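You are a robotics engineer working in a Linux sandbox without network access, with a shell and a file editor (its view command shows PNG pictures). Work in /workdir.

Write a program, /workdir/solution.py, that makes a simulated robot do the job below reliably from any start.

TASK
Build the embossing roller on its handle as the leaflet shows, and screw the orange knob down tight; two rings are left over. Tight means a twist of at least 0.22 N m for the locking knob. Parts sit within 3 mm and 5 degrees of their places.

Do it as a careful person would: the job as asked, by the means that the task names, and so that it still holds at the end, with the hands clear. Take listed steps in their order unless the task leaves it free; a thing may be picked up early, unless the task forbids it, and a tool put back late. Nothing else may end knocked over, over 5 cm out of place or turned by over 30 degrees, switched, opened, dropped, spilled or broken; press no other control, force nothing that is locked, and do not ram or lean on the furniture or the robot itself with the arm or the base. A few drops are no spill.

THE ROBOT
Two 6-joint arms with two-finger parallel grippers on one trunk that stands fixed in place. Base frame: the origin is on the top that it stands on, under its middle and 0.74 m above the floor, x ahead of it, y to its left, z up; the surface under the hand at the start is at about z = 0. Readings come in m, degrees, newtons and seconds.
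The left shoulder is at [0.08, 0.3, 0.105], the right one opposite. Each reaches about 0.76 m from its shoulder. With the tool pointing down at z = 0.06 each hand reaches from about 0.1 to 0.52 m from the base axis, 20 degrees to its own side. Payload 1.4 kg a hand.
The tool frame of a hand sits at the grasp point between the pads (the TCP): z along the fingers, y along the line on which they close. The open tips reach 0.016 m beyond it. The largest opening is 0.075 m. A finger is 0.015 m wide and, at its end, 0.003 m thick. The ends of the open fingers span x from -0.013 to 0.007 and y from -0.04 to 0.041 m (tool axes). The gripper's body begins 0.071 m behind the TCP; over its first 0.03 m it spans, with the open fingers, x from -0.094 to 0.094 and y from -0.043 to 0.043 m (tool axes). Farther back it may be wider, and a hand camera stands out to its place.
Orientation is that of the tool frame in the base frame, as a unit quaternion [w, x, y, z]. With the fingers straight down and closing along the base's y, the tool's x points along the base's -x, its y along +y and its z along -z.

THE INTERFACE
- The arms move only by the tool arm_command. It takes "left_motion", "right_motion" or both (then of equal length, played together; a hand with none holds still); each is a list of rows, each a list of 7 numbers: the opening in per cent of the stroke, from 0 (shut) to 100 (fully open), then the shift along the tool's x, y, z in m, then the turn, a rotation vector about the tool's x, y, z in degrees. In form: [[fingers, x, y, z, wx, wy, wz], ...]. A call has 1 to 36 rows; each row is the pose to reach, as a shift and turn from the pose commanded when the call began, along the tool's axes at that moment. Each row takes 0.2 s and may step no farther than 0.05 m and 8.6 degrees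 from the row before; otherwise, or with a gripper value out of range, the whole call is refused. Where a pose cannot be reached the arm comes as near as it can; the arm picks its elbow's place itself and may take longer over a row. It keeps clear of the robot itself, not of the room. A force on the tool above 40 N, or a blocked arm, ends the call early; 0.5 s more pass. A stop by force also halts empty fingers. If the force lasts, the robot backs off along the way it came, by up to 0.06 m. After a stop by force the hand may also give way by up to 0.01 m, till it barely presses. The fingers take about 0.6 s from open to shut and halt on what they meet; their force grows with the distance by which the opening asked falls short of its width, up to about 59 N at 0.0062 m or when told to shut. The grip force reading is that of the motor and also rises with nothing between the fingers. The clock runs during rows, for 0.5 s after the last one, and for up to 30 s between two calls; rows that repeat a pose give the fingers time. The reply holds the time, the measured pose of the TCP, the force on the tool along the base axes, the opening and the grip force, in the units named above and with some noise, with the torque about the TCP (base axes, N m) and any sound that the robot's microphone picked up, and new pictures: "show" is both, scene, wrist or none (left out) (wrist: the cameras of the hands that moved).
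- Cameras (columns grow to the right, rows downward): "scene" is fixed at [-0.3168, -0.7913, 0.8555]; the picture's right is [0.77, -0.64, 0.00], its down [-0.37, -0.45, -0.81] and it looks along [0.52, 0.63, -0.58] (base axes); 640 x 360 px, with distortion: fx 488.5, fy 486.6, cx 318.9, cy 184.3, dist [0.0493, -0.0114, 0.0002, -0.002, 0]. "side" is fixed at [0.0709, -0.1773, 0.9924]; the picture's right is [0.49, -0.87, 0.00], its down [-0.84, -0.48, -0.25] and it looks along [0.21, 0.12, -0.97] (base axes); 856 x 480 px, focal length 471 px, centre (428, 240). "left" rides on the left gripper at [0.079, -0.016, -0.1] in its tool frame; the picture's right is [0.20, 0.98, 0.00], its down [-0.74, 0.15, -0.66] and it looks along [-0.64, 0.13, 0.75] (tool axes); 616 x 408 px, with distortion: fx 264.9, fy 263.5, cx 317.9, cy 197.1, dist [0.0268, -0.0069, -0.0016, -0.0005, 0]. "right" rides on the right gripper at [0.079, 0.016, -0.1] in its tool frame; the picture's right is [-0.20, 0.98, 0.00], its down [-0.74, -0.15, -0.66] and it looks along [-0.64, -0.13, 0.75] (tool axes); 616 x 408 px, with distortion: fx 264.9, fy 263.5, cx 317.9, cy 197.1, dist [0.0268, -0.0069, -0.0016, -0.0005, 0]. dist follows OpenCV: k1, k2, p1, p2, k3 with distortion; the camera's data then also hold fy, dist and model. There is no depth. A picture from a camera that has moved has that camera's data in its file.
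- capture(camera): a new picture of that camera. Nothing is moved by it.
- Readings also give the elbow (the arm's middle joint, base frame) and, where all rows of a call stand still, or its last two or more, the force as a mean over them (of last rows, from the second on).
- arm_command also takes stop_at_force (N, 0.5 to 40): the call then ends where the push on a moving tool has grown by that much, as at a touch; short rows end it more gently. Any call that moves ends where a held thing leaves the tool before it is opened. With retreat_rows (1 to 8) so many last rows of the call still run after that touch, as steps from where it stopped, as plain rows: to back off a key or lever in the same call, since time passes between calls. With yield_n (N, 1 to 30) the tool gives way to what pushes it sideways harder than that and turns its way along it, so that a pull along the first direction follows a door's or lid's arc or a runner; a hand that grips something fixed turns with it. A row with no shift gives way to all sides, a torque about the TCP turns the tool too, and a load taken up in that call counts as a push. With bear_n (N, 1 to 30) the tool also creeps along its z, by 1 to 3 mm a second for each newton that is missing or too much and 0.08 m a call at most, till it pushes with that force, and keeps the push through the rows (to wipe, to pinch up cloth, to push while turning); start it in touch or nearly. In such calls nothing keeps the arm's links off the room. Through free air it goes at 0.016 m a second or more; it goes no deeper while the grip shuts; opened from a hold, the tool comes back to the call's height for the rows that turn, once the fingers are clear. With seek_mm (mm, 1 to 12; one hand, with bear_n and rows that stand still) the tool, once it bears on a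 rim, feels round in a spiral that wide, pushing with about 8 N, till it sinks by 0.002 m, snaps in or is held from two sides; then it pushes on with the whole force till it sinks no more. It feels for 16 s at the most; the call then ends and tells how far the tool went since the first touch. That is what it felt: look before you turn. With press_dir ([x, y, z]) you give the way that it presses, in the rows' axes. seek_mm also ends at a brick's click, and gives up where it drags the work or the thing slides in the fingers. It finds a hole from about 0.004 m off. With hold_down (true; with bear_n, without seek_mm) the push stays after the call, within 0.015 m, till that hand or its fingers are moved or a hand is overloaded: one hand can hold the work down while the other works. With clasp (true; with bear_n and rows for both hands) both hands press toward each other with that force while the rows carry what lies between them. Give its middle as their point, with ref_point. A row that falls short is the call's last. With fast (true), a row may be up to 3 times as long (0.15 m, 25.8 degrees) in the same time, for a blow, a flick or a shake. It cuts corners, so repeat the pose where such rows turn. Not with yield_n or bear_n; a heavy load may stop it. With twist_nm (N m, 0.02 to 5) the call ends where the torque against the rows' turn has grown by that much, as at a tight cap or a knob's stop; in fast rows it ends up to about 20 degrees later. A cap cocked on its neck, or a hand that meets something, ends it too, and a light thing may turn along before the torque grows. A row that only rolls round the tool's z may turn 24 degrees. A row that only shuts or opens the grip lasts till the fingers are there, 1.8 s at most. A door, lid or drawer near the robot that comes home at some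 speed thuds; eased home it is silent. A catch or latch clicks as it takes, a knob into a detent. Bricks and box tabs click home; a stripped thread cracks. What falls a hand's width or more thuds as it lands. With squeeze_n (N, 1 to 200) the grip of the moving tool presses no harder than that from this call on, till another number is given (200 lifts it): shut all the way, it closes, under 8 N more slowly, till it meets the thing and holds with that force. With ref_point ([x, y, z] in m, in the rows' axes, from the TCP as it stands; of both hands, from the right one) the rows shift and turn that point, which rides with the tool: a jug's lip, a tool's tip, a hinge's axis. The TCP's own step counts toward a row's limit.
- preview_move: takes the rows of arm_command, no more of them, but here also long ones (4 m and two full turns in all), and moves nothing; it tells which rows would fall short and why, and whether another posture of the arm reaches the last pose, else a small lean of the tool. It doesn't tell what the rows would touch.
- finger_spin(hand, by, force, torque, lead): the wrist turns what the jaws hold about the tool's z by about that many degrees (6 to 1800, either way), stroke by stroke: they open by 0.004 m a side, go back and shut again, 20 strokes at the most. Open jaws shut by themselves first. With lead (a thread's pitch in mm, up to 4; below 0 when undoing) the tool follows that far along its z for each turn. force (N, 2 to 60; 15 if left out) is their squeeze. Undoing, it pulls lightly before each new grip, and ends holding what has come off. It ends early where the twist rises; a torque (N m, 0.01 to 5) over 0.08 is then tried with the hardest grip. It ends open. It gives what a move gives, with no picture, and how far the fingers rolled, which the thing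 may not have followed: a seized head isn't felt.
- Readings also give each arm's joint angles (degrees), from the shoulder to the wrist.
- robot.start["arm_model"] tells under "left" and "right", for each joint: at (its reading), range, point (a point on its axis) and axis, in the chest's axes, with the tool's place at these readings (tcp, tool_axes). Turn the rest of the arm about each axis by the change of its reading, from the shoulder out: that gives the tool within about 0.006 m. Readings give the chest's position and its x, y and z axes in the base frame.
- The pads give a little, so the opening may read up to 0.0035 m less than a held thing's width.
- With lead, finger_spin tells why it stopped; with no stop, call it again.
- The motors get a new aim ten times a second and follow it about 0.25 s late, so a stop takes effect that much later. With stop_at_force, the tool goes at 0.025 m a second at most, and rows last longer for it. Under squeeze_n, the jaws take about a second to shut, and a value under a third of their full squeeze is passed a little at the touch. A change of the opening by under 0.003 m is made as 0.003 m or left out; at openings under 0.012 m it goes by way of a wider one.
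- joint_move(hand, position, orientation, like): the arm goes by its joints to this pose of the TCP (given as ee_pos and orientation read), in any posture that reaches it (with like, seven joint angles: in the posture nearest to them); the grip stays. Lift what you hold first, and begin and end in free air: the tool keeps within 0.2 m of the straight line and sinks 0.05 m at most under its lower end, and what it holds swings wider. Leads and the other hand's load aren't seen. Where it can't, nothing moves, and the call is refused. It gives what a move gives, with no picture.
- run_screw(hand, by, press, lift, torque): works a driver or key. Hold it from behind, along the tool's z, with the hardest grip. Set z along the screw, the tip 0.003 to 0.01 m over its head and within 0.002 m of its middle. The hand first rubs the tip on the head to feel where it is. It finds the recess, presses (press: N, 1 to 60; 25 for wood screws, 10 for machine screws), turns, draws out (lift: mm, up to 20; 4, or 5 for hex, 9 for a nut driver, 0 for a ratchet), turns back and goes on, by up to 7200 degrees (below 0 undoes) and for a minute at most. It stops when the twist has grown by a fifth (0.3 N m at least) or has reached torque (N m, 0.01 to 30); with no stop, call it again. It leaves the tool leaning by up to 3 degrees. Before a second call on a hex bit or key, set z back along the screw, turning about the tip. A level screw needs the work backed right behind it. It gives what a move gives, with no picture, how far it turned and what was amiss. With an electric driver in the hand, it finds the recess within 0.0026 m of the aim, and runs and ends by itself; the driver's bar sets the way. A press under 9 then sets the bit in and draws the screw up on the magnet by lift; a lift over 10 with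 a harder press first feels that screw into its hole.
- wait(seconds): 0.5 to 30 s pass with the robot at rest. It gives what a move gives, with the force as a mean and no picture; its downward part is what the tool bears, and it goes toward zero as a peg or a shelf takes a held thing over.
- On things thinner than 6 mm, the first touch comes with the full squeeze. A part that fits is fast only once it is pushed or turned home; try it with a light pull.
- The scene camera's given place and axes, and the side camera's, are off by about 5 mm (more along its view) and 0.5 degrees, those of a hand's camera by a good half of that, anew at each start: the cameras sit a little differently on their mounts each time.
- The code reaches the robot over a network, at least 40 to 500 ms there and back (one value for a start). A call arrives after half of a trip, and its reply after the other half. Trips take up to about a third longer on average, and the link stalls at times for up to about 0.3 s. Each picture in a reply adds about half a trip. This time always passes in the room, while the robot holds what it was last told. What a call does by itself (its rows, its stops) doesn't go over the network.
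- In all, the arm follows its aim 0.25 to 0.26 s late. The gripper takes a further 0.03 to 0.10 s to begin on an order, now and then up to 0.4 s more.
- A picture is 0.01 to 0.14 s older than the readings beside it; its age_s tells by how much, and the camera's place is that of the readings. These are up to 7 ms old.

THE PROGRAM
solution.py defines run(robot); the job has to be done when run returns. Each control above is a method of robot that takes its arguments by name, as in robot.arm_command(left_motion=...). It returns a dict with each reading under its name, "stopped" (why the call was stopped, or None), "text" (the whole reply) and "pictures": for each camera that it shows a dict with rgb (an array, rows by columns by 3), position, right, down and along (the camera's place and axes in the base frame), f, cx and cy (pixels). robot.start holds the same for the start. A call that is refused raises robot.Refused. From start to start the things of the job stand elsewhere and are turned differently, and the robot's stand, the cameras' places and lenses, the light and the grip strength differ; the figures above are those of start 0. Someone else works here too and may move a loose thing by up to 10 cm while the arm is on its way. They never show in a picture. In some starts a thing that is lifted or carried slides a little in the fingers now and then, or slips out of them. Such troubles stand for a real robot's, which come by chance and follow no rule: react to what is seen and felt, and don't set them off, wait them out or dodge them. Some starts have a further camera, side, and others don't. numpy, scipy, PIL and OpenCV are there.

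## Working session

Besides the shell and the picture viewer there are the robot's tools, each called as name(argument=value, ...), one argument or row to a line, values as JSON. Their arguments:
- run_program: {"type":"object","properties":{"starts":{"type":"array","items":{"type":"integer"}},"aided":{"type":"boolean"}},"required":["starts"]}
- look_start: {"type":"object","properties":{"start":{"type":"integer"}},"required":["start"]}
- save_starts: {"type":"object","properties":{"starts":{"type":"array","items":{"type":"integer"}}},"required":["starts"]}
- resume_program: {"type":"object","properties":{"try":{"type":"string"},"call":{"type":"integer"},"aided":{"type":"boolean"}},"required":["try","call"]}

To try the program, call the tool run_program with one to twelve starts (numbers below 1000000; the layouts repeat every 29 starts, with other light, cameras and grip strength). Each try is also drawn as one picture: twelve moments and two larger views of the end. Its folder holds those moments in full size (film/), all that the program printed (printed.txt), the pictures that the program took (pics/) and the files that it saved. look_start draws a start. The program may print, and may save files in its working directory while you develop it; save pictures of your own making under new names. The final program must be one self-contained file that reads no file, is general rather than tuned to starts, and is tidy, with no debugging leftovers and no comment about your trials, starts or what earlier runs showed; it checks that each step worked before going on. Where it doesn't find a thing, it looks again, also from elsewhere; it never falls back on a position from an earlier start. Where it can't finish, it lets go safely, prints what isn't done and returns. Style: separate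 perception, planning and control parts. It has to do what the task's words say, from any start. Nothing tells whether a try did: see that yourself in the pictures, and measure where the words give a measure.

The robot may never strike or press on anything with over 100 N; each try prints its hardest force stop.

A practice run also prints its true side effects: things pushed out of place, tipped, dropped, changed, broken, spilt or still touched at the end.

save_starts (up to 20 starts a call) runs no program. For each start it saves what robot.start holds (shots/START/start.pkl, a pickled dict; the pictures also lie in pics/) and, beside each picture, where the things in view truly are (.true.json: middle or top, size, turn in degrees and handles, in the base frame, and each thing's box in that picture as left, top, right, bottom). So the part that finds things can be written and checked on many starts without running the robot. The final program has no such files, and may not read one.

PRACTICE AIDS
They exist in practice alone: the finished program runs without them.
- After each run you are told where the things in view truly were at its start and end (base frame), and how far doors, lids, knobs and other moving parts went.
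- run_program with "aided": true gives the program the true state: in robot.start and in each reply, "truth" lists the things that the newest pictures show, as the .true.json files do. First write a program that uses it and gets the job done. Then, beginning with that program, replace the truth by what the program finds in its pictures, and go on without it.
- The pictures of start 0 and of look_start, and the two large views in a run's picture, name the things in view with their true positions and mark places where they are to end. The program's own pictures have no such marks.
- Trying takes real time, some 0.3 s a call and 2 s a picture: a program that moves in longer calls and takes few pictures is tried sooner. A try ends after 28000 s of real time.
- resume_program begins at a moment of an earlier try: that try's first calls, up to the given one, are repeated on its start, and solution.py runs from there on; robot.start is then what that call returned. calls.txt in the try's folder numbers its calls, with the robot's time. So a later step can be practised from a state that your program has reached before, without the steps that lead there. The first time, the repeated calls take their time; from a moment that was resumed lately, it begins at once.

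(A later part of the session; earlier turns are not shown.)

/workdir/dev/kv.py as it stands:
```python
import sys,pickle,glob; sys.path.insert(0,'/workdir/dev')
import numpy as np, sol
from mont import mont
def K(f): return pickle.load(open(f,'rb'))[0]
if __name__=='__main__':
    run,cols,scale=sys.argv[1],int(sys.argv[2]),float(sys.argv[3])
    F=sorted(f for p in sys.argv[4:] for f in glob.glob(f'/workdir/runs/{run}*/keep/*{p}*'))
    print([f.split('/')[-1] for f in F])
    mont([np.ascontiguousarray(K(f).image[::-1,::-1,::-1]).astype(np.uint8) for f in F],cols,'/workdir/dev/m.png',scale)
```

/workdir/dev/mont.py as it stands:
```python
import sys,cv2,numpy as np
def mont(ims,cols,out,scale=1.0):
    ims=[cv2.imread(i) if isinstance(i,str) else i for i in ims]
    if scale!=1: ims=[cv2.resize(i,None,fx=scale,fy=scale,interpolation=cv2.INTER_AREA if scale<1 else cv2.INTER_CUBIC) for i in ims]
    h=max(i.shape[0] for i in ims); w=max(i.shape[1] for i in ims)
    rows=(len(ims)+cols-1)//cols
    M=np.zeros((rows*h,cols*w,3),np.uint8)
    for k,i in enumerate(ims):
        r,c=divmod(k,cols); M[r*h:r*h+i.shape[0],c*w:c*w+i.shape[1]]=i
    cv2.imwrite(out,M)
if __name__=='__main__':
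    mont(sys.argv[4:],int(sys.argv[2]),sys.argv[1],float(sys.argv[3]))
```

run_program(
  starts=[101,103,104,109,110,112,113,96,115,99,106,89],
  aided=true,
)

```text
start 101: the program ran to its end; ended at 1303 s after 635 calls; force stops 0; side effects: none; picture: runs/023_start101/film.png
truly, at the start (base frame, m): zigzag ring middle [0.324, -0.153, 0.005], turned -17.0 degrees; spacer ring middle [0.298, 0.038, 0.005], turned 52.0 degrees; stitch ring middle [0.347, -0.243, 0.005], turned 54.0 degrees; pearl ring middle [0.356, 0.19, 0.006], turned 84.0 degrees; fluted ring middle [0.46, 0.102, 0.01], turned -143.0 degrees; pearl ring middle [0.214, -0.193, 0.006], turned -130.0 degrees; stitch ring middle [0.229, 0.008, 0.005], turned 7.0 degrees; spacer ring middle [0.402, -0.107, 0.005], turned 143.0 degrees; zigzag ring middle [0.231, 0.158, 0.005], turned 1.0 degrees; locking knob middle [0.268, -0.29, 0.012], turned -140.0 degrees; rope ring middle [0.445, -0.224, 0.006], turned 63.0 degrees; l-letter tile middle [0.404, 0.396, 0.011], turned -97.0 degrees; rope ring middle [0.449, 0.197, 0.006], turned 100.0 degrees; y-letter tile middle [0.338, 0.396, 0.011], turned 179.0 degrees; y-letter tile middle [0.464, 0.393, 0.011], turned 98.0 degrees; i-letter tile middle [0.4, 0.448, 0.011], turned 178.0 degrees
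truly, at the end (base frame, m): zigzag ring middle [0.385, -0.01, 0.092], turned -5.0 degrees; spacer ring middle [0.385, -0.01, 0.101], turned 44.0 degrees; stitch ring middle [0.385, -0.01, 0.163], turned 84.0 degrees; pearl ring middle [0.385, -0.01, 0.121], turned 59.0 degrees; fluted ring middle [0.385, -0.01, 0.137], turned -161.0 degrees; pearl ring middle [0.385, -0.01, 0.153], turned -103.0 degrees; stitch ring middle [0.385, -0.01, 0.11], turned -13.0 degrees; spacer ring middle [0.385, -0.01, 0.172], turned 152.0 degrees; zigzag ring middle [0.385, -0.01, 0.182], turned -27.0 degrees; locking knob middle [0.385, -0.01, 0.198], turned -77.0 degrees; y-letter tile middle [0.338, 0.396, 0.011], turned 179.0 degrees; icing stamp middle [0.365, 0.6, 0.017], turned -90.0 degrees; rope ring middle [0.445, -0.224, 0.006], turned 63.0 degrees; rope ring middle [0.449, 0.197, 0.006], turned 100.0 degrees; leaflet middle [0.639, 0.6, 0.133], turned -90.0 degrees; roller handle middle [0.385, -0.01, 0.103], turned -91.0 degrees
The roller is built and its knob is tight.

start 103: the program ran to its end; ended at 1358 s after 654 calls; force stops 0; side effects: none; picture: runs/023_start103/film.png
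truly, at the start (base frame, m): zigzag ring middle [0.324, -0.13, 0.005], turned -7.0 degrees; spacer ring middle [0.261, 0.144, 0.005], turned -18.0 degrees; stitch ring middle [0.328, -0.219, 0.005], turned -148.0 degrees; pearl ring middle [0.402, 0.274, 0.006], turned 14.0 degrees; fluted ring middle [0.454, 0.087, 0.01], turned -62.0 degrees; pearl ring middle [0.152, -0.074, 0.006], turned -57.0 degrees; stitch ring middle [0.359, 0.104, 0.005], turned 94.0 degrees; spacer ring middle [0.479, -0.157, 0.005], turned 157.0 degrees; zigzag ring middle [0.266, 0.257, 0.005], turned -40.0 degrees; locking knob middle [0.254, 0.053, 0.012], turned 167.0 degrees; l-letter tile middle [0.404, 0.396, 0.011], turned -97.0 degrees; rope ring middle [0.445, -0.224, 0.006], turned 63.0 degrees; rope ring middle [0.449, 0.197, 0.006], turned 100.0 degrees; y-letter tile middle [0.338, 0.396, 0.011], turned 179.0 degrees; y-letter tile middle [0.464, 0.393, 0.011], turned 98.0 degrees; i-letter tile middle [0.4, 0.448, 0.011], turned 178.0 degrees
truly, at the end (base frame, m): zigzag ring middle [0.385, -0.01, 0.092], turned 4.0 degrees; spacer ring middle [0.385, -0.01, 0.172], turned -18.0 degrees; stitch ring middle [0.385, -0.01, 0.163], turned -125.0 degrees; pearl ring middle [0.385, -0.01, 0.153], turned -27.0 degrees; fluted ring middle [0.385, -0.01, 0.137], turned -70.0 degrees; pearl ring middle [0.385, -0.01, 0.121], turned -21.0 degrees; stitch ring middle [0.385, -0.011, 0.11], turned 95.0 degrees; spacer ring middle [0.385, -0.01, 0.101], turned 178.0 degrees; zigzag ring middle [0.385, -0.01, 0.182], turned -33.0 degrees; locking knob middle [0.385, -0.01, 0.198], turned 143.0 degrees; h-letter tile middle [0.272, 0.392, 0.011], turned -89.0 degrees; y-letter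 tile middle [0.338, 0.396, 0.011], turned 179.0 degrees; v-letter tile middle [0.277, 0.45, 0.011], turned 93.0 degrees; b-letter tile middle [0.338, 0.45, 0.011], turned -97.0 degrees; l-letter tile middle [0.404, 0.396, 0.011], turned -97.0 degrees; i-letter tile middle [0.4, 0.448, 0.011], turned 178.0 degrees
The roller is built and its knob is tight.

start 104: the program ran to its end; ended at 1242 s after 593 calls; force stops 0; side effects: none; picture: runs/023_start104/film.png
truly, at the start (base frame, m): zigzag ring middle [0.37, -0.088, 0.005], turned -6.0 degrees; spacer ring middle [0.321, 0.239, 0.005], turned -162.0 degrees; stitch ring middle [0.314, -0.152, 0.005], turned 177.0 degrees; pearl ring middle [0.33, 0.322, 0.006], turned 120.0 degrees; fluted ring middle [0.418, 0.108, 0.01], turned -86.0 degrees; pearl ring middle [0.216, -0.09, 0.006], turned -178.0 degrees; stitch ring middle [0.311, 0.124, 0.005], turned -66.0 degrees; spacer ring middle [0.416, -0.011, 0.005], turned -58.0 degrees; zigzag ring middle [0.126, 0.114, 0.005], turned 14.0 degrees; locking knob middle [0.23, 0.04, 0.012], turned -114.0 degrees; rope ring middle [0.399, 0.247, 0.006], turned 100.0 degrees; rope ring middle [0.395, -0.174, 0.006], turned 63.0 degrees; y-letter tile middle [0.414, 0.443, 0.011], turned 98.0 degrees; l-letter tile middle [0.354, 0.446, 0.011], turned -97.0 degrees; y-letter tile middle [0.288, 0.446, 0.011], turned 179.0 degrees; p-letter tile middle [0.419, 0.498, 0.011], turned 0.0 degrees
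truly, at the end (base frame, m): zigzag ring middle [0.335, 0.04, 0.092], turned 12.0 degrees; spacer ring middle [0.335, 0.04, 0.172], turned 140.0 degrees; stitch ring middle [0.335, 0.04, 0.11], turned -159.0 degrees; pearl ring middle [0.335, 0.04, 0.153], turned 73.0 degrees; fluted ring middle [0.335, 0.04, 0.137], turned -88.0 degrees; pearl ring middle [0.335, 0.04, 0.121], turned -150.0 degrees; stitch ring middle [0.335, 0.04, 0.163], turned -39.0 degrees; spacer ring middle [0.335, 0.04, 0.101], turned -65.0 degrees; zigzag ring middle [0.335, 0.04, 0.182], turned 1.0 degrees; locking knob middle [0.335, 0.04, 0.198], turned -149.0 degrees; y-letter tile middle [0.288, 0.446, 0.011], turned 179.0 degrees; h-letter tile middle [0.222, 0.442, 0.011], turned -89.0 degrees; l-letter tile middle [0.354, 0.446, 0.011], turned -97.0 degrees; i-letter tile middle [0.35, 0.498, 0.011], turned 178.0 degrees; y-letter tile middle [0.414, 0.443, 0.011], turned 98.0 degrees; p-letter tile middle [0.419, 0.498, 0.011], turned 0.0 degrees
The roller is built and its knob is tight.

start 109: the program ran to its end; ended at 1454 s after 657 calls; force stops 0; side effects: none; picture: runs/023_start109/film.png
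truly, at the start (base frame, m): zigzag ring middle [0.334, -0.15, 0.005], turned -151.0 degrees; spacer ring middle [0.214, -0.017, 0.005], turned -171.0 degrees; stitch ring middle [0.191, -0.15, 0.005], turned -104.0 degrees; pearl ring middle [0.373, 0.249, 0.006], turned -139.0 degrees; fluted ring middle [0.468, 0.119, 0.01], turned -90.0 degrees; pearl ring middle [0.291, -0.067, 0.006], turned 137.0 degrees; stitch ring middle [0.359, 0.09, 0.005], turned -50.0 degrees; spacer ring middle [0.442, -0.126, 0.005], turned -139.0 degrees; zigzag ring middle [0.171, 0.148, 0.005], turned 46.0 degrees; locking knob middle [0.129, -0.141, 0.012], turned -178.0 degrees; rope ring middle [0.445, -0.224, 0.006], turned 63.0 degrees; l-letter tile middle [0.404, 0.396, 0.011], turned -97.0 degrees; rope ring middle [0.449, 0.197, 0.006], turned 100.0 degrees; y-letter tile middle [0.338, 0.396, 0.011], turned 179.0 degrees; y-letter tile middle [0.464, 0.393, 0.011], turned 98.0 degrees; i-letter tile middle [0.4, 0.448, 0.011], turned 178.0 degrees
truly, at the end (base frame, m): zigzag ring middle [0.385, -0.011, 0.092], turned -137.0 degrees; spacer ring middle [0.385, -0.01, 0.101], turned -159.0 degrees; stitch ring middle [0.385, -0.01, 0.163], turned -110.0 degrees; pearl ring middle [0.385, -0.01, 0.153], turned -177.0 degrees; fluted ring middle [0.385, -0.01, 0.137], turned -107.0 degrees; pearl ring middle [0.385, -0.011, 0.121], turned 131.0 degrees; stitch ring middle [0.385, -0.011, 0.11], turned -41.0 degrees; spacer ring middle [0.385, -0.01, 0.172], turned -132.0 degrees; zigzag ring middle [0.385, -0.01, 0.182], turned 1.0 degrees; locking knob middle [0.385, -0.01, 0.198], turned -163.0 degrees; h-letter tile middle [0.272, 0.392, 0.011], turned -89.0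 degrees; v-letter tile middle [0.277, 0.45, 0.011], turned 93.0 degrees; y-letter tile middle [0.338, 0.396, 0.011], turned 179.0 degrees; b-letter tile middle [0.338, 0.45, 0.011], turned -97.0 degrees; l-letter tile middle [0.404, 0.396, 0.011], turned -97.0 degrees; i-letter tile middle [0.4, 0.448, 0.011], turned 178.0 degrees
The roller is built and its knob is tight.

start 110: the program ran to its end; ended at 1420 s after 658 calls; force stops 0; side effects: none; picture: runs/023_start110/film.png
truly, at the start (base frame, m): zigzag ring middle [0.226, -0.088, 0.005], turned 162.0 degrees; spacer ring middle [0.176, 0.072, 0.005], turned -27.0 degrees; stitch ring middle [0.421, -0.268, 0.005], turned 171.0 degrees; pearl ring middle [0.305, 0.26, 0.006], turned -153.0 degrees; fluted ring middle [0.414, 0.128, 0.01], turned -126.0 degrees; pearl ring middle [0.138, -0.122, 0.006], turned -73.0 degrees; stitch ring middle [0.287, 0.137, 0.005], turned -145.0 degrees; spacer ring middle [0.437, 0.036, 0.005], turned 32.0 degrees; zigzag ring middle [0.195, 0.228, 0.005], turned 29.0 degrees; locking knob middle [0.208, -0.018, 0.012], turned 58.0 degrees; rope ring middle [0.399, 0.247, 0.006], turned 100.0 degrees; rope ring middle [0.395, -0.174, 0.006], turned 63.0 degrees; y-letter tile middle [0.414, 0.443, 0.011], turned 98.0 degrees; l-letter tile middle [0.354, 0.446, 0.011], turned -97.0 degrees; y-letter tile middle [0.288, 0.446, 0.011], turned 179.0 degrees; p-letter tile middle [0.419, 0.498, 0.011], turned 0.0 degrees
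truly, at the end (base frame, m): zigzag ring middle [0.334, 0.04, 0.092], turned -175.0 degrees; spacer ring middle [0.335, 0.04, 0.101], turned -47.0 degrees; stitch ring middle [0.335, 0.04, 0.11], turned -145.0 degrees; pearl ring middle [0.335, 0.04, 0.153], turned 169.0 degrees; fluted ring middle [0.335, 0.04, 0.137], turned -144.0 degrees; pearl ring middle [0.335, 0.04, 0.121], turned -38.0 degrees; stitch ring middle [0.335, 0.04, 0.163], turned -142.0 degrees; spacer ring middle [0.335, 0.04, 0.172], turned 14.0 degrees; zigzag ring middle [0.335, 0.04, 0.182], turned -56.0 degrees; locking knob middle [0.335, 0.04, 0.198], turned 67.0 degrees; y-letter tile middle [0.288, 0.446, 0.011], turned 179.0 degrees; h-letter tile middle [0.222, 0.442, 0.011], turned -89.0 degrees; l-letter tile middle [0.354, 0.446, 0.011], turned -97.0 degrees; b-letter tile middle [0.288, 0.5, 0.011], turned -97.0 degrees; v-letter tile middle [0.227, 0.5, 0.011], turned 93.0 degrees; i-letter tile middle [0.35, 0.498, 0.011], turned 178.0 degrees
The roller is built and its knob is tight.

start 112: the program ran to its end; ended at 1441 s after 587 calls; force stops 0; side effects: none; picture: runs/023_start112/film.png
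truly, at the start (base frame, m): zigzag ring middle [0.254, -0.017, 0.005], turned 113.0 degrees; spacer ring middle [0.217, 0.079, 0.005], turned 161.0 degrees; stitch ring middle [0.244, -0.237, 0.005], turned 159.0 degrees; pearl ring middle [0.364, 0.176, 0.006], turned 102.0 degrees; fluted ring middle [0.485, 0.118, 0.01], turned 172.0 degrees; pearl ring middle [0.221, -0.117, 0.006], turned -100.0 degrees; stitch ring middle [0.465, 0.039, 0.005], turned -177.0 degrees; spacer ring middle [0.501, -0.154, 0.005], turned -157.0 degrees; zigzag ring middle [0.257, 0.233, 0.005], turned 35.0 degrees; locking knob middle [0.415, -0.304, 0.012], turned -4.0 degrees; rope ring middle [0.445, -0.224, 0.006], turned 63.0 degrees; l-letter tile middle [0.404, 0.396, 0.011], turned -97.0 degrees; rope ring middle [0.449, 0.197, 0.006], turned 100.0 degrees; y-letter tile middle [0.338, 0.396, 0.011], turned 179.0 degrees; y-letter tile middle [0.464, 0.393, 0.011], turned 98.0 degrees; i-letter tile middle [0.4, 0.448, 0.011], turned 178.0 degrees
truly, at the end (base frame, m): zigzag ring middle [0.385, -0.01, 0.092], turned 98.0 degrees; spacer ring middle [0.385, -0.01, 0.101], turned 139.0 degrees; stitch ring middle [0.385, -0.01, 0.163], turned -139.0 degrees; pearl ring middle [0.385, -0.01, 0.121], turned 81.0 degrees; fluted ring middle [0.385, -0.01, 0.137], turned 152.0 degrees; pearl ring middle [0.385, -0.01, 0.153], turned -75.0 degrees; stitch ring middle [0.385, -0.01, 0.11], turned -159.0 degrees; spacer ring middle [0.385, -0.01, 0.172], turned -124.0 degrees; zigzag ring middle [0.385, -0.01, 0.182], turned 39.0 degrees; locking knob middle [0.385, -0.01, 0.198], turned 22.0 degrees; h-letter tile middle [0.272, 0.392, 0.011], turned -89.0 degrees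; v-letter tile middle [0.277, 0.45, 0.011], turned 93.0 degrees; y-letter tile middle [0.338, 0.396, 0.011], turned 179.0 degrees; b-letter tile middle [0.338, 0.45, 0.011], turned -97.0 degrees; l-letter tile middle [0.404, 0.396, 0.011], turned -97.0 degrees; i-letter tile middle [0.4, 0.448, 0.011], turned 178.0 degrees
The roller is built and its knob is tight.

start 113: the program ran to its end; ended at 1399 s after 650 calls; force stops 0; side effects: none; picture: runs/023_start113/film.png
truly, at the start (base frame, m): zigzag ring middle [0.358, -0.13, 0.005], turned -32.0 degrees; spacer ring middle [0.222, 0.12, 0.005], turned 108.0 degrees; stitch ring middle [0.273, -0.228, 0.005], turned -179.0 degrees; pearl ring middle [0.263, 0.303, 0.006], turned 75.0 degrees; fluted ring middle [0.451, 0.092, 0.01], turned -105.0 degrees; pearl ring middle [0.286, -0.069, 0.006], turned -95.0 degrees; stitch ring middle [0.265, 0.043, 0.005], turned -22.0 degrees; spacer ring middle [0.47, -0.093, 0.005], turned 73.0 degrees; zigzag ring middle [0.284, 0.2, 0.005], turned 166.0 degrees; locking knob middle [0.29, -0.311, 0.012], turned -12.0 degrees; rope ring middle [0.445, -0.224, 0.006], turned 63.0 degrees; l-letter tile middle [0.404, 0.396, 0.011], turned -97.0 degrees; rope ring middle [0.449, 0.197, 0.006], turned 100.0 degrees; y-letter tile middle [0.338, 0.396, 0.011], turned 179.0 degrees; y-letter tile middle [0.464, 0.393, 0.011], turned 98.0 degrees; i-letter tile middle [0.4, 0.448, 0.011], turned 178.0 degrees
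truly, at the end (base frame, m): zigzag ring middle [0.385, -0.01, 0.092], turned -19.0 degrees; spacer ring middle [0.385, -0.01, 0.101], turned 61.0 degrees; stitch ring middle [0.385, -0.01, 0.163], turned -152.0 degrees; pearl ring middle [0.385, -0.01, 0.153], turned 68.0 degrees; fluted ring middle [0.385, -0.01, 0.137], turned -130.0 degrees; pearl ring middle [0.385, -0.01, 0.121], turned -100.0 degrees; stitch ring middle [0.385, -0.01, 0.11], turned -14.0 degrees; spacer ring middle [0.385, -0.01, 0.172], turned 86.0 degrees; zigzag ring middle [0.385, -0.01, 0.182], turned 145.0 degrees; locking knob middle [0.385, -0.01, 0.198], turned 30.0 degrees; v-letter tile middle [0.277, 0.45, 0.011], turned 93.0 degrees; b-letter tile middle [0.338, 0.45, 0.011], turned -97.0 degrees; l-letter tile middle [0.404, 0.396, 0.011], turned -97.0 degrees; y-letter tile middle [0.464, 0.393, 0.011], turned 98.0 degrees; icing stamp middle [0.365, 0.6, 0.017], turned -90.0 degrees; rope ring middle [0.445, -0.224, 0.006], turned 63.0 degrees
The roller is built and its knob is tight.

start 96: the program ran to its end; ended at 1350 s after 606 calls; force stops 0; side effects: none; picture: runs/023_start96/film.png
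truly, at the start (base frame, m): zigzag ring middle [0.228, -0.121, 0.005], turned -106.0 degrees; spacer ring middle [0.127, -0.011, 0.005], turned 142.0 degrees; stitch ring middle [0.259, -0.196, 0.005], turned -98.0 degrees; pearl ring middle [0.315, 0.09, 0.006], turned 170.0 degrees; fluted ring middle [0.446, 0.046, 0.01], turned -135.0 degrees; pearl ring middle [0.138, -0.099, 0.006], turned -34.0 degrees; stitch ring middle [0.232, -0.001, 0.005], turned -14.0 degrees; spacer ring middle [0.454, -0.152, 0.005], turned -3.0 degrees; zigzag ring middle [0.239, 0.207, 0.005], turned 18.0 degrees; locking knob middle [0.392, -0.111, 0.012], turned 102.0 degrees; y-letter tile middle [0.414, 0.343, 0.011], turned 98.0 degrees; l-letter tile middle [0.354, 0.346, 0.011], turned -97.0 degrees; rope ring middle [0.395, -0.274, 0.006], turned 63.0 degrees; p-letter tile middle [0.419, 0.398, 0.011], turned 0.0 degrees; i-letter tile middle [0.35, 0.398, 0.011], turned 178.0 degrees; y-letter tile middle [0.288, 0.346, 0.011], turned 179.0 degrees
truly, at the end (base frame, m): zigzag ring middle [0.335, -0.06, 0.092], turned -92.0 degrees; spacer ring middle [0.335, -0.06, 0.172], turned 80.0 degrees; stitch ring middle [0.335, -0.06, 0.163], turned -58.0 degrees; pearl ring middle [0.335, -0.06, 0.121], turned 152.0 degrees; fluted ring middle [0.335, -0.06, 0.137], turned 180.0 degrees; pearl ring middle [0.335, -0.06, 0.153], turned -11.0 degrees; stitch ring middle [0.335, -0.06, 0.11], turned -37.0 degrees; spacer ring middle [0.335, -0.06, 0.101], turned 39.0 degrees; zigzag ring middle [0.335, -0.06, 0.182], turned -19.0 degrees; locking knob middle [0.335, -0.06, 0.198], turned 121.0 degrees; b-letter tile middle [0.288, 0.4, 0.011], turned -97.0 degrees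; i-letter tile middle [0.35, 0.398, 0.011], turned 178.0 degrees; y-letter tile middle [0.288, 0.346, 0.011], turned 179.0 degrees; v-letter tile middle [0.227, 0.4, 0.011], turned 93.0 degrees; l-letter tile middle [0.354, 0.346, 0.011], turned -97.0 degrees; h-letter tile middle [0.222, 0.342, 0.011], turned -89.0 degrees
The roller is built and its knob is tight.

start 115: the program ran to its end; ended at 1366 s after 633 calls; force stops 0; side effects: none; picture: runs/023_start115/film.png
truly, at the start (base frame, m): zigzag ring middle [0.296, -0.14, 0.005], turned 71.0 degrees; spacer ring middle [0.138, -0.013, 0.005], turned -73.0 degrees; stitch ring middle [0.302, -0.218, 0.005], turned 177.0 degrees; pearl ring middle [0.186, 0.121, 0.006], turned 178.0 degrees; fluted ring middle [0.419, 0.074, 0.01], turned 68.0 degrees; pearl ring middle [0.196, -0.21, 0.006], turned 108.0 degrees; stitch ring middle [0.321, 0.033, 0.005], turned -31.0 degrees; spacer ring middle [0.445, -0.047, 0.005], turned 0.0 degrees; zigzag ring middle [0.368, 0.248, 0.005], turned -85.0 degrees; locking knob middle [0.216, -0.106, 0.012], turned 131.0 degrees; y-letter tile middle [0.414, 0.343, 0.011], turned 98.0 degrees; rope ring middle [0.395, -0.274, 0.006], turned 63.0 degrees; l-letter tile middle [0.354, 0.346, 0.011], turned -97.0 degrees; p-letter tile middle [0.419, 0.398, 0.011], turned 0.0 degrees; i-letter tile middle [0.35, 0.398, 0.011], turned 178.0 degrees; y-letter tile middle [0.288, 0.346, 0.011], turned 179.0 degrees
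truly, at the end (base frame, m): zigzag ring middle [0.335, -0.06, 0.182], turned 53.0 degrees; spacer ring middle [0.335, -0.06, 0.101], turned -51.0 degrees; stitch ring middle [0.335, -0.059, 0.163], turned -164.0 degrees; pearl ring middle [0.335, -0.06, 0.121], turned 141.0 degrees; fluted ring middle [0.335, -0.06, 0.137], turned 42.0 degrees; pearl ring middle [0.335, -0.06, 0.153], turned 159.0 degrees; stitch ring middle [0.335, -0.06, 0.11], turned -13.0 degrees; spacer ring middle [0.335, -0.06, 0.172], turned -7.0 degrees; zigzag ring middle [0.335, -0.06, 0.092], turned -135.0 degrees; locking knob middle [0.335, -0.06, 0.198], turned 115.0 degrees; b-letter tile middle [0.288, 0.4, 0.011], turned -97.0 degrees; y-letter tile middle [0.288, 0.346, 0.011], turned 179.0 degrees; v-letter tile middle [0.227, 0.4, 0.011], turned 93.0 degrees; i-letter tile middle [0.35, 0.398, 0.011], turned 178.0 degrees; h-letter tile middle [0.222, 0.342, 0.011], turned -89.0 degrees; l-letter tile middle [0.354, 0.346, 0.011], turned -97.0 degrees
The roller is built and its knob is tight.

start 99: the program ran to its end; ended at 1268 s after 568 calls; force stops 0; side effects: none; picture: runs/023_start99/film.png
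truly, at the start (base frame, m): zigzag ring middle [0.29, -0.183, 0.005], turned 74.0 degrees; spacer ring middle [0.38, 0.029, 0.005], turned 84.0 degrees; stitch ring middle [0.36, -0.322, 0.005], turned -13.0 degrees; pearl ring middle [0.371, 0.143, 0.006], turned 92.0 degrees; fluted ring middle [0.483, -0.026, 0.01], turned 36.0 degrees; pearl ring middle [0.259, -0.292, 0.006], turned -178.0 degrees; stitch ring middle [0.327, -0.049, 0.005], turned -10.0 degrees; spacer ring middle [0.469, -0.224, 0.005], turned -70.0 degrees; zigzag ring middle [0.33, 0.228, 0.005], turned -46.0 degrees; locking knob middle [0.278, -0.115, 0.012], turned 84.0 degrees; l-letter tile middle [0.404, 0.296, 0.011], turned -97.0 degrees; i-letter tile middle [0.4, 0.348, 0.011], turned 178.0 degrees; y-letter tile middle [0.338, 0.296, 0.011], turned 179.0 degrees; y-letter tile middle [0.464, 0.293, 0.011], turned 98.0 degrees; rope ring middle [0.445, -0.324, 0.006], turned 63.0 degrees; b-letter tile middle [0.338, 0.35, 0.011], turned -97.0 degrees
truly, at the end (base frame, m): zigzag ring middle [0.385, -0.11, 0.092], turned 47.0 degrees; spacer ring middle [0.385, -0.11, 0.172], turned 64.0 degrees; stitch ring middle [0.385, -0.11, 0.11], turned 20.0 degrees; pearl ring middle [0.385, -0.109, 0.153], turned 64.0 degrees; fluted ring middle [0.385, -0.11, 0.137], turned 57.0 degrees; pearl ring middle [0.385, -0.11, 0.121], turned -122.0 degrees; stitch ring middle [0.385, -0.11, 0.163], turned 55.0 degrees; spacer ring middle [0.385, -0.109, 0.101], turned -50.0 degrees; zigzag ring middle [0.385, -0.11, 0.182], turned -91.0 degrees; locking knob middle [0.385, -0.11, 0.198], turned 80.0 degrees; v-letter tile middle [0.277, 0.35, 0.011], turned 93.0 degrees; b-letter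 tile middle [0.338, 0.35, 0.011], turned -97.0 degrees; h-letter tile middle [0.272, 0.292, 0.011], turned -89.0 degrees; y-letter tile middle [0.338, 0.296, 0.011], turned 179.0 degrees; icing stamp middle [0.365, 0.5, 0.017], turned -90.0 degrees; l-letter tile middle [0.404, 0.296, 0.011], turned -97.0 degrees
The roller is built and its knob is tight.

start 106: the program ran to its end; ended at 1207 s after 567 calls; force stops 0; side effects: none; picture: runs/023_start106/film.png
truly, at the start (base frame, m): zigzag ring middle [0.29, -0.145, 0.005], turned -73.0 degrees; spacer ring middle [0.35, 0.085, 0.005], turned 116.0 degrees; stitch ring middle [0.324, -0.233, 0.005], turned 178.0 degrees; pearl ring middle [0.266, 0.082, 0.006], turned -140.0 degrees; fluted ring middle [0.439, 0.006, 0.01], turned -103.0 degrees; pearl ring middle [0.203, -0.202, 0.006], turned -45.0 degrees; stitch ring middle [0.363, 0.019, 0.005], turned -91.0 degrees; spacer ring middle [0.422, -0.231, 0.005], turned 54.0 degrees; zigzag ring middle [0.225, 0.165, 0.005], turned 24.0 degrees; locking knob middle [0.194, -0.408, 0.012], turned 4.0 degrees; l-letter tile middle [0.404, 0.296, 0.011], turned -97.0 degrees; i-letter tile middle [0.4, 0.348, 0.011], turned 178.0 degrees; y-letter tile middle [0.338, 0.296, 0.011], turned 179.0 degrees; y-letter tile middle [0.464, 0.293, 0.011], turned 98.0 degrees; rope ring middle [0.445, -0.324, 0.006], turned 63.0 degrees; b-letter tile middle [0.338, 0.35, 0.011], turned -97.0 degrees
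truly, at the end (base frame, m): zigzag ring middle [0.385, -0.11, 0.092], turned -77.0 degrees; spacer ring middle [0.385, -0.11, 0.172], turned 89.0 degrees; stitch ring middle [0.385, -0.11, 0.11], turned -165.0 degrees; pearl ring middle [0.385, -0.11, 0.121], turned -172.0 degrees; fluted ring middle [0.385, -0.11, 0.137], turned -103.0 degrees; pearl ring middle [0.385, -0.11, 0.153], turned -10.0 degrees; stitch ring middle [0.385, -0.11, 0.163], turned -109.0 degrees; spacer ring middle [0.385, -0.11, 0.101], turned 73.0 degrees; zigzag ring middle [0.385, -0.11, 0.182], turned -18.0 degrees; locking knob middle [0.385, -0.11, 0.198], turned 101.0 degrees; v-letter tile middle [0.277, 0.35, 0.011], turned 93.0 degrees; b-letter tile middle [0.338, 0.35, 0.011], turned -97.0 degrees; h-letter tile middle [0.272, 0.292, 0.011], turned -89.0 degrees; y-letter tile middle [0.338, 0.296, 0.011], turned 179.0 degrees; icing stamp middle [0.365, 0.5, 0.017], turned -90.0 degrees; i-letter tile middle [0.4, 0.348, 0.011], turned 178.0 degrees
The roller is built and its knob is tight.

start 89: the program ran to its end; ended at 1496 s after 639 calls; force stops 0; side effects: none; picture: runs/023_start89/film.png
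truly, at the start (base frame, m): zigzag ring middle [0.333, -0.067, 0.005], turned -88.0 degrees; spacer ring middle [0.194, 0.133, 0.005], turned 119.0 degrees; stitch ring middle [0.249, -0.216, 0.005], turned -62.0 degrees; pearl ring middle [0.324, 0.318, 0.006], turned -154.0 degrees; fluted ring middle [0.416, 0.15, 0.01], turned -151.0 degrees; pearl ring middle [0.272, 0.029, 0.006], turned -83.0 degrees; stitch ring middle [0.313, 0.176, 0.005], turned -48.0 degrees; spacer ring middle [0.414, -0.055, 0.005], turned 84.0 degrees; zigzag ring middle [0.151, 0.234, 0.005], turned -59.0 degrees; locking knob middle [0.193, 0.051, 0.012], turned -68.0 degrees; rope ring middle [0.399, 0.247, 0.006], turned 100.0 degrees; rope ring middle [0.395, -0.174, 0.006], turned 63.0 degrees; y-letter tile middle [0.414, 0.443, 0.011], turned 98.0 degrees; l-letter tile middle [0.354, 0.446, 0.011], turned -97.0 degrees; y-letter tile middle [0.288, 0.446, 0.011], turned 179.0 degrees; p-letter tile middle [0.419, 0.498, 0.011], turned 0.0 degrees
truly, at the end (base frame, m): zigzag ring middle [0.336, 0.04, 0.092], turned -78.0 degrees; spacer ring middle [0.335, 0.04, 0.172], turned 92.0 degrees; stitch ring middle [0.335, 0.04, 0.163], turned -40.0 degrees; pearl ring middle [0.335, 0.04, 0.121], turned 156.0 degrees; fluted ring middle [0.335, 0.04, 0.137], turned -174.0 degrees; pearl ring middle [0.335, 0.04, 0.153], turned -50.0 degrees; stitch ring middle [0.335, 0.04, 0.11], turned -67.0 degrees; spacer ring middle [0.336, 0.04, 0.101], turned 102.0 degrees; zigzag ring middle [0.335, 0.04, 0.182], turned -129.0 degrees; locking knob middle [0.335, 0.04, 0.198], turned -119.0 degrees; y-letter tile middle [0.288, 0.446, 0.011], turned 179.0 degrees; h-letter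 tile middle [0.222, 0.442, 0.011], turned -89.0 degrees; l-letter tile middle [0.354, 0.446, 0.011], turned -97.0 degrees; b-letter tile middle [0.288, 0.5, 0.011], turned -97.0 degrees; v-letter tile middle [0.227, 0.5, 0.011], turned 93.0 degrees; y-letter tile middle [0.414, 0.443, 0.011], turned 98.0 degrees
The roller is built and its knob is tight.
```

```bash
cd /workdir; python3 dev/summ.py 023 | sed -E 's/<[0-9]+:None[^>]*>/OOR/g'; for d in runs/023_*; do echo -n "$d: "; grep -E "stroke True" $d/dev.txt | awk '{printf "%s ", $5}'; echo; done; grep -il "crack" runs/023*/dev.txt
```

```text
023_start101 parts12 zigzR:1/1 spacL:1/2 stitR:2/6 pearL:1/2 flutL:1/2 pearL:2/3 stitR:1/3 spacR:1/2 zigzR:2/3 knobR <426:NOT SEEN> parts3 knobR(s-50p30c1.6) gap0.0097 gap-0.000 <635:END> strokes 27 tight 6 0.48 0.53 0.6
023_start103 parts12 zigzR:1/2 spacR:2/2 stitL:1/1 pearL:2/3 flutL <241:row 8 (left hand): the held thing left the tool;> <243:NOT SEATED lost> <244:LOST fluted> parts8 flutL:1/2 pearL:1/3 stitR:1/3 spacL:2/2 zigzL:1/3 knobL gap0.0105 gap6.353e <654:END> strokes 23 tight 4 0.53 0.53 0.61
023_start104 parts12 zigzR:1/2 spacL <75:NOT SEEN> spacR:2/2 stitR:1/2 pearL:2/2 flutL:2/3 pearL:1/2 stitL:2/2 spacL:1/3 zigzR:2/2 knobR gap0.0094 gap0.0008 <593:END> strokes 26 tight 5 0.47 0.47 0.57
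023_start106 parts13 zigzR:1/2 spacR:1/2 stitR:1/2 pearR:2/2 flutR:1/3 pearR:1/2 stitR:2/2 spacR:2/3 zigzR <380:NOT SEEN> zigzR:2/2 knobR gap0.0099 gap0.0008 <567:END> strokes 20 tight 6 0.54 0.55 0.59
023_start109 parts12 zigzR:1/2 spacL:2/3 stitL:1/3 pearR:1/2 flutL:1/3 pearL:1/6 stitR OOR stitL stitL:2/2 spacR:2/3 zigzR:2/2 knobL gap0.0105 <639:row 18 (left hand): the held thing left the tool;> gap0.0014 <657:END> strokes 27 tight 7 0.51 0.53 0.59
023_start110 parts12 zigzL:2/2 spacR:2/2 stitR:1/2 pearL:2/5 flutL:1/3 pearL:1/2 stitL:1/2 spacL <359:NOT BETWEEN FINGERS> spacR <363:NOT SEEN> spacL:1/2 zigzR <428:row 11 (right hand): the held thing left the tool;> <430:NOT SEATED lost> <431:LOST zigzag> parts4 zigzL:1/2 knobL gap0.0098 <644:row 24 (left hand): the held thing left the tool;> gap0.0002 <658:END> strokes 21 tight 3 0.46 0.53 0.59
023_start112 parts12 zigzR:1/2 spacR:2/2 stitL:2/3 pearL:1/3 flutL:1/3 pearL:2/4 stitR:1/2 spacR:1/2 zigzL:2/2 knobR gap0.0093 gap8.35e- <587:END> strokes 24 tight 5 0.48 0.52 0.61
023_start113 parts13 zigzR:1/1 spacR:2/3 stitL:2/2 pearR:1/3 flutL:1/5 pearL:2/3 stitR <310:NOT SEEN> parts6 stitL:2/3 spacR:1/2 zigzL:2/3 knobR gap0.0101 <633:row 22 (right hand): the held thing left the tool;> gap0.0011 <650:END> strokes 24 tight 6 0.49 0.54 0.64
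023_start115 parts12 zigzL:2/3 spacL:2/2 stitL:1/3 pearR:2/3 flutL:1/3 pearR(s-50p28c1.7):1/3 stitR:2/4 spacR:2/3 zigzR:1/2 knobL gap0.0093 gap0.0007 <633:END> strokes 27 tight 10 0.48 0.52 0.57
023_start89 parts12 zigzR <72:BLOCKED [0.3297 0.0342>:2/4 spacR:1/3 stitL:1/3 pearL:1/2 flutL:1/2 pearR(s-40p38c1.9) <261:NOT BETWEEN FINGERS> pearL(s60p38c2.5) <276:NOT BETWEEN FINGERS> pearR(s-40p38c4.1):1/3 stitL:2/2 spacR:2/3 zigzL(s60p-8c6.7) OOR setdown zigzL:1/2 knobR gap0.0096 gap0.0009 <639:END> strokes 24 tight 6 0.46 0.51 0.58
023_start96 parts13 knobR(s-40p16c1.7) setdown zigzL:2/3 spacR:1/3 stitR:2/2 pearL:1/3 flutL:1/3 pearL:2/2 stitR:1/5 spacR:2/2 zigzR:2/2 knobR gap0.0091 gap0.0003 <606:END> strokes 19 tight 6 0.5 0.52 0.59
023_start99 parts12 zigzR:2/2 spacR:1/3 stitR:1/2 pearR:1/2 flutR <204:NOT SEEN> flutR(s-30p33c1.6):1/2 pearR:2/3 stitR(s-80p33c2.1):1/2 spacR:1/2 zigzR(s10p38c2.0):2/3 knobR gap0.0096 gap0.0014 <568:END> strokes 21 tight 4 0.5 0.55 0.6
runs/023_start101: 0.21 
runs/023_start103: 0.36 
runs/023_start104: 0.23 
runs/023_start106: 0.27 
runs/023_start109: -0.03 
runs/023_start110: -0.04 
runs/023_start112: 0.28 
runs/023_start113: -0.05 
runs/023_start115: 0.23 
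runs/023_start89: 0.23 
runs/023_start96: 0.23 
runs/023_start99: 0.28 
```

```bash
cd /workdir; cat dev/an12.py; ls dev | tr '\n' ' '; df -h . | tail -1
```

```text
from kv import *
from sol import *
import collections,re,types
sol.note=lambda *a:None
R=collections.defaultdict(list); seen=set(); S=collections.defaultdict(list)
for f in sorted(f for p in sys.argv[1:] for f in glob.glob(f'/workdir/runs/{p}*/keep/*own_*')):
    kind=f.split('_')[-1][:-4]
    (own,side,top,w,tip,st),T=pickle.load(open(f,'rb'))
    key=(f.split('/')[3],tuple(top.round(6)))
    if sum(k[:2]==key for k in seen)>=3: continue
    seen.add(key+(f,))
    rr=[t for t in T if kind in t['name'] and t['centre'][2]>.2]; h=[t for t in T if 'handle' in t['name']]
    if not rr or not h: continue
    p,A=own.body.pose(own.q); a=facing(own,tip); need=(np.array(h[0]['centre'])-rr[0]['centre'])*[1,1,0]@a
    rod=rod_offset(own,tip,st+.003)
    now=top_middle(own,kind,p+A@top)
    e=[np.nan if rod is None or c is None else ((tip-c+rod)@a-need)*1e3 for c in (p+A@top,p+A@(top*[1,0,1]),now)]
    R[kind,own.body.side].append(e+[f])
    if now is not None:
        ex=p+A@top; d=np.cross(unit(ex-own.position),A[:,1]); S[kind].append((round(abs((now-ex)@unit(d))*1e3,1),rr[0].get('tilt')))
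for k,v in sorted(R.items()):
    e=np.array([x[:3] for x in v]); print(k,len(e),*[f'| med {np.nanmedian(c):.1f} sd {np.nanstd(c):.2f} min {np.nanmin(c):.1f} max {np.nanmax(c):.1f} nan {np.isnan(c).sum()}' for c in e.T if not np.isnan(c).all()])
print([(x[3][14:],np.round(x[1],1)) for v in R.values() for x in v if abs(x[1])>2.2])
for k,v in S.items(): print(k,sorted(v)[-12:],sorted(v,key=lambda x:x[1])[-4:])
__pycache__ a.png an1.py an10.py an11.py an12.py an2.py an3.py an4.py an5.py an6.py an7.py an8.py an9.py build.py common.py ctl.py e1.py e2.py e3.py e4.py e5.py e6.py e7.py e8.py e9.py e_1.py e_2.py e_3.py e_4.py e_5.py ed.py final.py full.py harness.py kin.py kv.py m.png m2.png mont.py per.py sol.py src_bak_021 summ.py t1.py t10.py t11.py t12.py t13.py t14.py t15.py t16.py t2.py t3.py t4.py t5.py t6.py t7.py t8.py t9.py z1.py z10.py z11.py z12.py z13.py z2.py z3.py z4.py z5.py z6.py z7.py z8.py z9.py /dev/vda        252G  9.4G   72G  12% /
```

```bash
cd /workdir; grep -B3 -A6 "left the tool" runs/023_start109/dev.txt runs/023_start113/dev.txt -h | cut -c1-230; echo; awk -F'[][ ]' '$2>=248 && $2<=300' runs/023_start89/dev.txt | grep -v "sink" | cut -c1-170
```

```text
[627 t1376] stroke False 0.07 0.0349
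[631 t1391] stroke False 0.11 0.035
[635 t1406] stroke False 0.19 0.035
[639 t1419]    reply: arm_command stopped in row 18 (left hand): the held thing left the tool; the commanded pose is now the measured one ['stopped in row 18 (left hand): the held thing left the tool; the commanded pose is now the
[639 t1419] stroke True -0.03 0.0085
[643 t1428] tighten 0.31
[644 t1429] tighten 0.34
[645 t1431] tighten 0.39
[646 t1432] tighten 0.46
[647 t1433] tighten 0.51
--
[621 t1320] stroke False 0.05 0.0352
[625 t1334] stroke False 0.07 0.0352
[629 t1349] stroke False 0.16 0.0352
[633 t1368]    reply: arm_command stopped in row 22 (right hand): the held thing left the tool; the commanded pose is now the measured one ['stopped in row 22 (right hand): the held thing left the tool; the commanded pose is now t
[633 t1368] stroke True -0.05 0.0076
[637 t1376] tighten 0.35
[638 t1378] tighten 0.41
[639 t1379] tighten 0.47
[640 t1380] tighten 0.49
[641 t1382] tighten 0.54

[248 t531] move left err [-1.1971 -1.0485 -2.0649] [ 0.17 -0.21  0.63 -0.15  0.03 -0.22]
[249 t535] move right err [-1.3008 -0.9109 -0.2101] [ 0.07 -0.13  0.1   0.25 -0.13 -0.07]
[250 t536] seen [0.9125 1.6142]
[251 t538] slide right err [0.1844 0.2254 0.768 ] F [-0.2  0.3  2. ]
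[252 t541] settle [-1.9671  0.8574 -6.432 ]
[253 t544] settle [ 0.3507  0.3312 -0.2252]
[261 t554] NOT BETWEEN FINGERS
[262 t556] slide right err [ 0.7918  1.1188 -4.4244] F [ 0.4 -0.1 -2.6]
[262 t556] pick pearl [0.2645 0.0274] left 60 38 2.532
[263 t566] move right err [-0.6063 -1.7187 -1.6768] [ 0.17  0.27  0.15 -0.04  0.77 -0.34]
[265 t576] move left err [-1.1955 -1.6244  0.8172] [ 0.08 -0.11 -0.15  0.06 -0.45  0.25]
[266 t577] seen [ 2.7095 -3.1075]
[267 t580] slide left err [-0.3658 -0.3629  0.9396] F [-1.   0.   1.1]
[268 t583] settle [-3.5062 -1.4863 -7.3272]
[269 t586] settle [ 0.0386 -0.3355  0.4779]
[276 t594] NOT BETWEEN FINGERS
[277 t597] slide left err [-0.3712  1.4488 -1.7619] F [ 0.3 -0.6 -1.8]
[277 t597] pick pearl [0.2672 0.0242] right -40 38 4.072
[279 t609] move left err [-3.053   1.9191  0.4573] [-0.21 -0.42  0.22  0.15  0.62 -0.51]
[280 t617] move right err [-0.821   1.1523  1.8171] [ 0.13 -0.09 -0.31  0.3  -0.11  0.15]
[281 t618] seen [-3.3043  2.8746]
[282 t620] slide right err [0.2128 0.9207 0.9964] F [0.  0.8 1.6]
[283 t624] settle [ 0.0304 -1.2631 -6.8744]
[284 t627] settle [0.8975 0.9311 0.3675]
[292 t636] touch z 3.302 miss [ 0.9276 -1.8659]
[294 t639] width 0.0457 ahead -0.03174
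[295 t642] slide right err [ 0.4955 -0.6049 -3.4255] F [-0.3  0.9 -2.7]
[296 t648] move right err [ 0.8568 -2.7056  0.5373] [-0.15 -0.31  0.25  0.08  0.47  0.15]
[297 t649] slid 1.041 0.0457
[298 t654] move left err [-0.4294  0.6998  0.8586] [-0.18 -0.43  0.15 -0.07 -0.21 -0.15]
[299 t656] slide right err [-0.2039  1.2315 -5.1675] F [1.7 3.  2.4]
```

```bash
cd /workdir; grep -n "pick stitch" runs/023_start109/dev.txt; awk -F'[][ ]' '$2>=268 && $2<=330' runs/023_start109/dev.txt | grep -v "sink" | cut -c1-230 | head -60; ls runs/023_start89/keep | sed -n 38,52p
```

```text
120:[120 t247] pick stitch [0.3699 0.0938] left -20 32 0.1233
341:[293 t585] pick stitch [ 0.2016 -0.1461] right -30 30 0.7472
368:[328 t643] pick stitch [ 0.1837 -0.1486] left 50 32 1.027
372:[332 t659] pick stitch [ 0.2059 -0.1497] left 30 32 0.6266
[270 t546] slid 0.1179 0.0458
[270 t546] rod_offset 0.7563819 0.002714
[270 t546] rod_offset 0.6085803 0.002021
[270 t546] fit_outline 0.7638 0.0003944 -0.001173
[270 t546] fit_outline 0.8034 0.0002331 -0.0003205
[270 t546] fit_outline 0.8033 -0.0001192 0.0003475
[270 t546] shift [ 0.0473  1.4821 -0.0353] true ([([0.385, -0.011, 0.218], 1, -172.0)], [([0.385, -0.01, 0.103], 0, -90.0)])
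[273 t552] slid 0.1178 0.0458
[273 t552] rod_offset 0.71132815 0.002316
[273 t552] rod_offset 0.6107618 0.001859
[273 t552] fit_outline 0.7454 0.0002341 -0.0008156
[273 t552] fit_outline 0.797 0.000255 -0.0003496
[273 t552] fit_outline 0.7916 -4.14e-05 0.0005399
[273 t552] shift [ 0.2796 -1.4435  0.6166] true ([([0.385, -0.008, 0.218], 1, -172.0)], [([0.385, -0.01, 0.103], 0, -90.0)])
[276 t557] slid 0.1125 0.0458
[276 t557] rod_offset 0.7286426 0.002118
[276 t557] rod_offset 0.5712931 0.002252
[276 t557] fit_outline 0.7333 -1.872e-06 -0.0008546
[276 t557] fit_outline 0.7489 0.0001596 -0.0003553
[276 t557] fit_outline 0.8293 3.148e-05 0.0004668
[276 t557] shift [-1.5981 -0.6519  0.425 ] true ([([0.386, -0.009, 0.218], 2, -172.0)], [([0.385, -0.01, 0.103], 0, -90.0)])
[279 t562] slid 0.1126 0.0458
[279 t562] rod_offset 0.7694865 0.002721
[279 t562] rod_offset 0.59444237 0.00202
[279 t562] fit_outline 0.7353 0.0001031 -0.000855
[279 t562] fit_outline 0.7607 0.0004195 -0.0003612
[279 t562] fit_outline 0.8055 -1.656e-06 0.0003367
[279 t562] shift [ 1.2529  0.8661 -0.579 ] true ([([0.384, -0.011, 0.219], 2, -172.0)], [([0.385, -0.01, 0.103], 0, -90.0)])
[282 t568] slid 0.1124 0.0458
[282 t568] rod_offset 0.75914013 0.002326
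[282 t568] rod_offset 0.5782981 0.001251
[282 t568] fit_outline 0.73 -0.0003456 -0.0007432
[282 t568] fit_outline 0.7346 0.0001232 -0.0002904
[282 t568] fit_outline 0.7758 5.575e-05 0.0005136
[282 t568] shift [ 0.1131 -0.0271  0.7203] true ([([0.385, -0.01, 0.218], 2, -172.0)], [([0.385, -0.01, 0.103], 0, -90.0)])
[292 t584] slide left err [ 1.6007 -0.6829 -2.9054] F [ 2.8 -1.6  0.9]
[293 t585] ring_on_rod pearl 1.0 0.90177536
[293 t585] MOUNTED pearl ([([0.385, -0.01, 0.153], 0, -172.0)], [([0.385, -0.01, 0.103], 0, -90.0)])
[293 t585] CHECKPOINT
[293 t585] pick stitch [ 0.2016 -0.1461] right -30 30 0.7472
[294 t592] move left err [-1.0932 -0.6904 -1.6971] [ 0.01 -0.01  0.38  0.04 -0.11 -0.27]
[295 t595] move right err [-0.3324 -0.1669  0.6171] [ 0.06 -0.1  -0.1   0.2  -0.   -0.06]
[296 t596] seen [2.9747 1.1344]
[297 t598] slide right err [-0.5665  0.1958 -0.4358] F [-2.1  0.6  1.1]
[298 t601] settle [-0.066   0.9846 -4.6239]
[305 t609] touch z 9.983 miss [-18.1513   3.0525]
[313 t620]    reply: arm_command None ["right hand out of reach, approached as far as the arm can: row 2 (row 2: the arm would meet the robot's body; short by 0.003 m and 0.0 degrees)"]
[316 t623] touch z 11.04 miss [-5.4279  0.5614]
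[324 t635] touch z 10.8 miss [ 0.4927 -0.3058]
[326 t639] width 0 ahead 1.803
[328 t643] slide right err [-1.4066 -2.3766  0.8013] F [-0.3 -1.  -0.6]
[328 t643] pick stitch [ 0.1837 -0.1486] left 50 32 1.027
[329 t649] move right err [-2.3782  0.5562  0.4573] [-0.18 -0.03 -0.13  0.64 -0.1  -0.1 ]
0228_high_fluted.pkl
0233_own_fluted.pkl
0236_own_fluted.pkl
0247_after.pkl
0250_hover_pearl.pkl
0261_low_pearl.pkl
0266_hover_pearl.pkl
0276_low_pearl.pkl
0281_hover_pearl.pkl
0292_low_pearl.pkl
0294_low_pearl.pkl
0297_high_pearl.pkl
0302_own_pearl.pkl
0305_own_pearl.pkl
0308_own_pearl.pkl
```

```bash
cd /workdir; cat dev/kv.py; awk -F'[][ ]' '$2>=298 && $2<=324' runs/023_start109/dev.txt | grep "sink" | cut -c1-100; echo; awk -F'[][ ]' '$2>=253 && $2<=292' runs/023_start89/dev.txt | grep "sink" | cut -c1-100; cat runs/02[123]*/dev.txt | grep "touch z" | awk '{print int($5+100.5)-100}' | sort -n | uniq -c | awk '{printf "%s:%s ", $2, $1}'
```

```text
import sys,pickle,glob; sys.path.insert(0,'/workdir/dev')
import numpy as np, sol
from mont import mont
def K(f): return pickle.load(open(f,'rb'))[0]
if __name__=='__main__':
    run,cols,scale=sys.argv[1],int(sys.argv[2]),float(sys.argv[3])
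    F=sorted(f for p in sys.argv[4:] for f in glob.glob(f'/workdir/runs/{run}*/keep/*{p}*'))
    print([f.split('/')[-1] for f in F])
    mont([np.ascontiguousarray(K(f).image[::-1,::-1,::-1]).astype(np.uint8) for f in F],cols,'/workdir/dev/m.png',scale)
[299 t602] sink 2.917 -0.57 [-0.2  0.   1.1]
[300 t604] sink 5.833 -0.1557 [-0.8  0.5  0.9]
[301 t605] sink 8.75 -0.5967 [-2.   0.2  1.3]
[302 t606] sink 11.67 2.144 [-1.5  0.2  0.6]
[303 t607] sink 14.58 4.955 [-0.8  1.1  1.4]
[308 t615] sink 2.917 0.185 [ 0.1 -0.6  0.9]
[309 t616] sink 5.833 -0.1051 [-0.5 -0.7  2.6]
[310 t617] sink 8.75 -0.3106 [-0.6  0.1  0.8]
[311 t618] sink 11.67 -0.8318 [-1.7 -0.8  2.5]
[312 t619] sink 14.58 1.677 [-0.6  0.1  1.8]
[314 t621] sink 17.5 4.495 [-0.5  0.2 -1. ]
[319 t629] sink 2.917 0.5465 [-1.4  0.4  1.5]
[320 t630] sink 5.833 0.4472 [-0.6  0.9  1.8]
[321 t632] sink 8.75 1.054 [-0.6  0.6  1.7]
[322 t633] sink 11.67 3.76 [-0.5  0.7  1.5]

[254 t546] sink 2.917 0.571 [-0.2  0.8  2.1]
[255 t547] sink 5.833 0.3984 [ 0.4 -0.5  0.7]
[256 t548] sink 8.75 0.5805 [-1.6  0.5  1.4]
[257 t549] sink 11.67 -0.02791 [-1.2  0.9  0.5]
[258 t550] sink 14.58 1.772 [-1.  -1.8  5.2]
[259 t552] sink 17.5 4.492 [-2.  -1.7  7. ]
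[270 t587] sink 2.917 0.7126 [-0.1 -0.2  2.4]
[271 t589] sink 5.833 0.08396 [ 0.  -0.9  0.7]
[272 t590] sink 8.75 0.0922 [-0.5 -0.5  1.2]
[273 t591] sink 11.67 0.4941 [-1.5  0.   3.9]
[274 t592] sink 14.58 3.306 [-2.9  0.1  5.9]
[285 t628] sink 2.917 -1.344 [-0.5  0.5  1. ]
[286 t629] sink 5.833 0.394 [-0.9  0.3  1.6]
[287 t630] sink 8.75 0.7908 [-0.2  0.7  1. ]
[288 t632] sink 11.67 0.6749 [-0.9 -0.2  0.8]
[289 t633] sink 14.58 0.9893 [-1.4 -0.2  4.3]
[290 t634] sink 17.5 3.696 [-1.8 -2.   6.3]
-4:4 -3:1 -2:6 -1:27 0:58 1:63 2:87 3:94 4:64 5:57 6:33 7:19 8:16 9:5 10:7 11:7 12:2 13:5 14:2 15:1 16:2 24:1 
```

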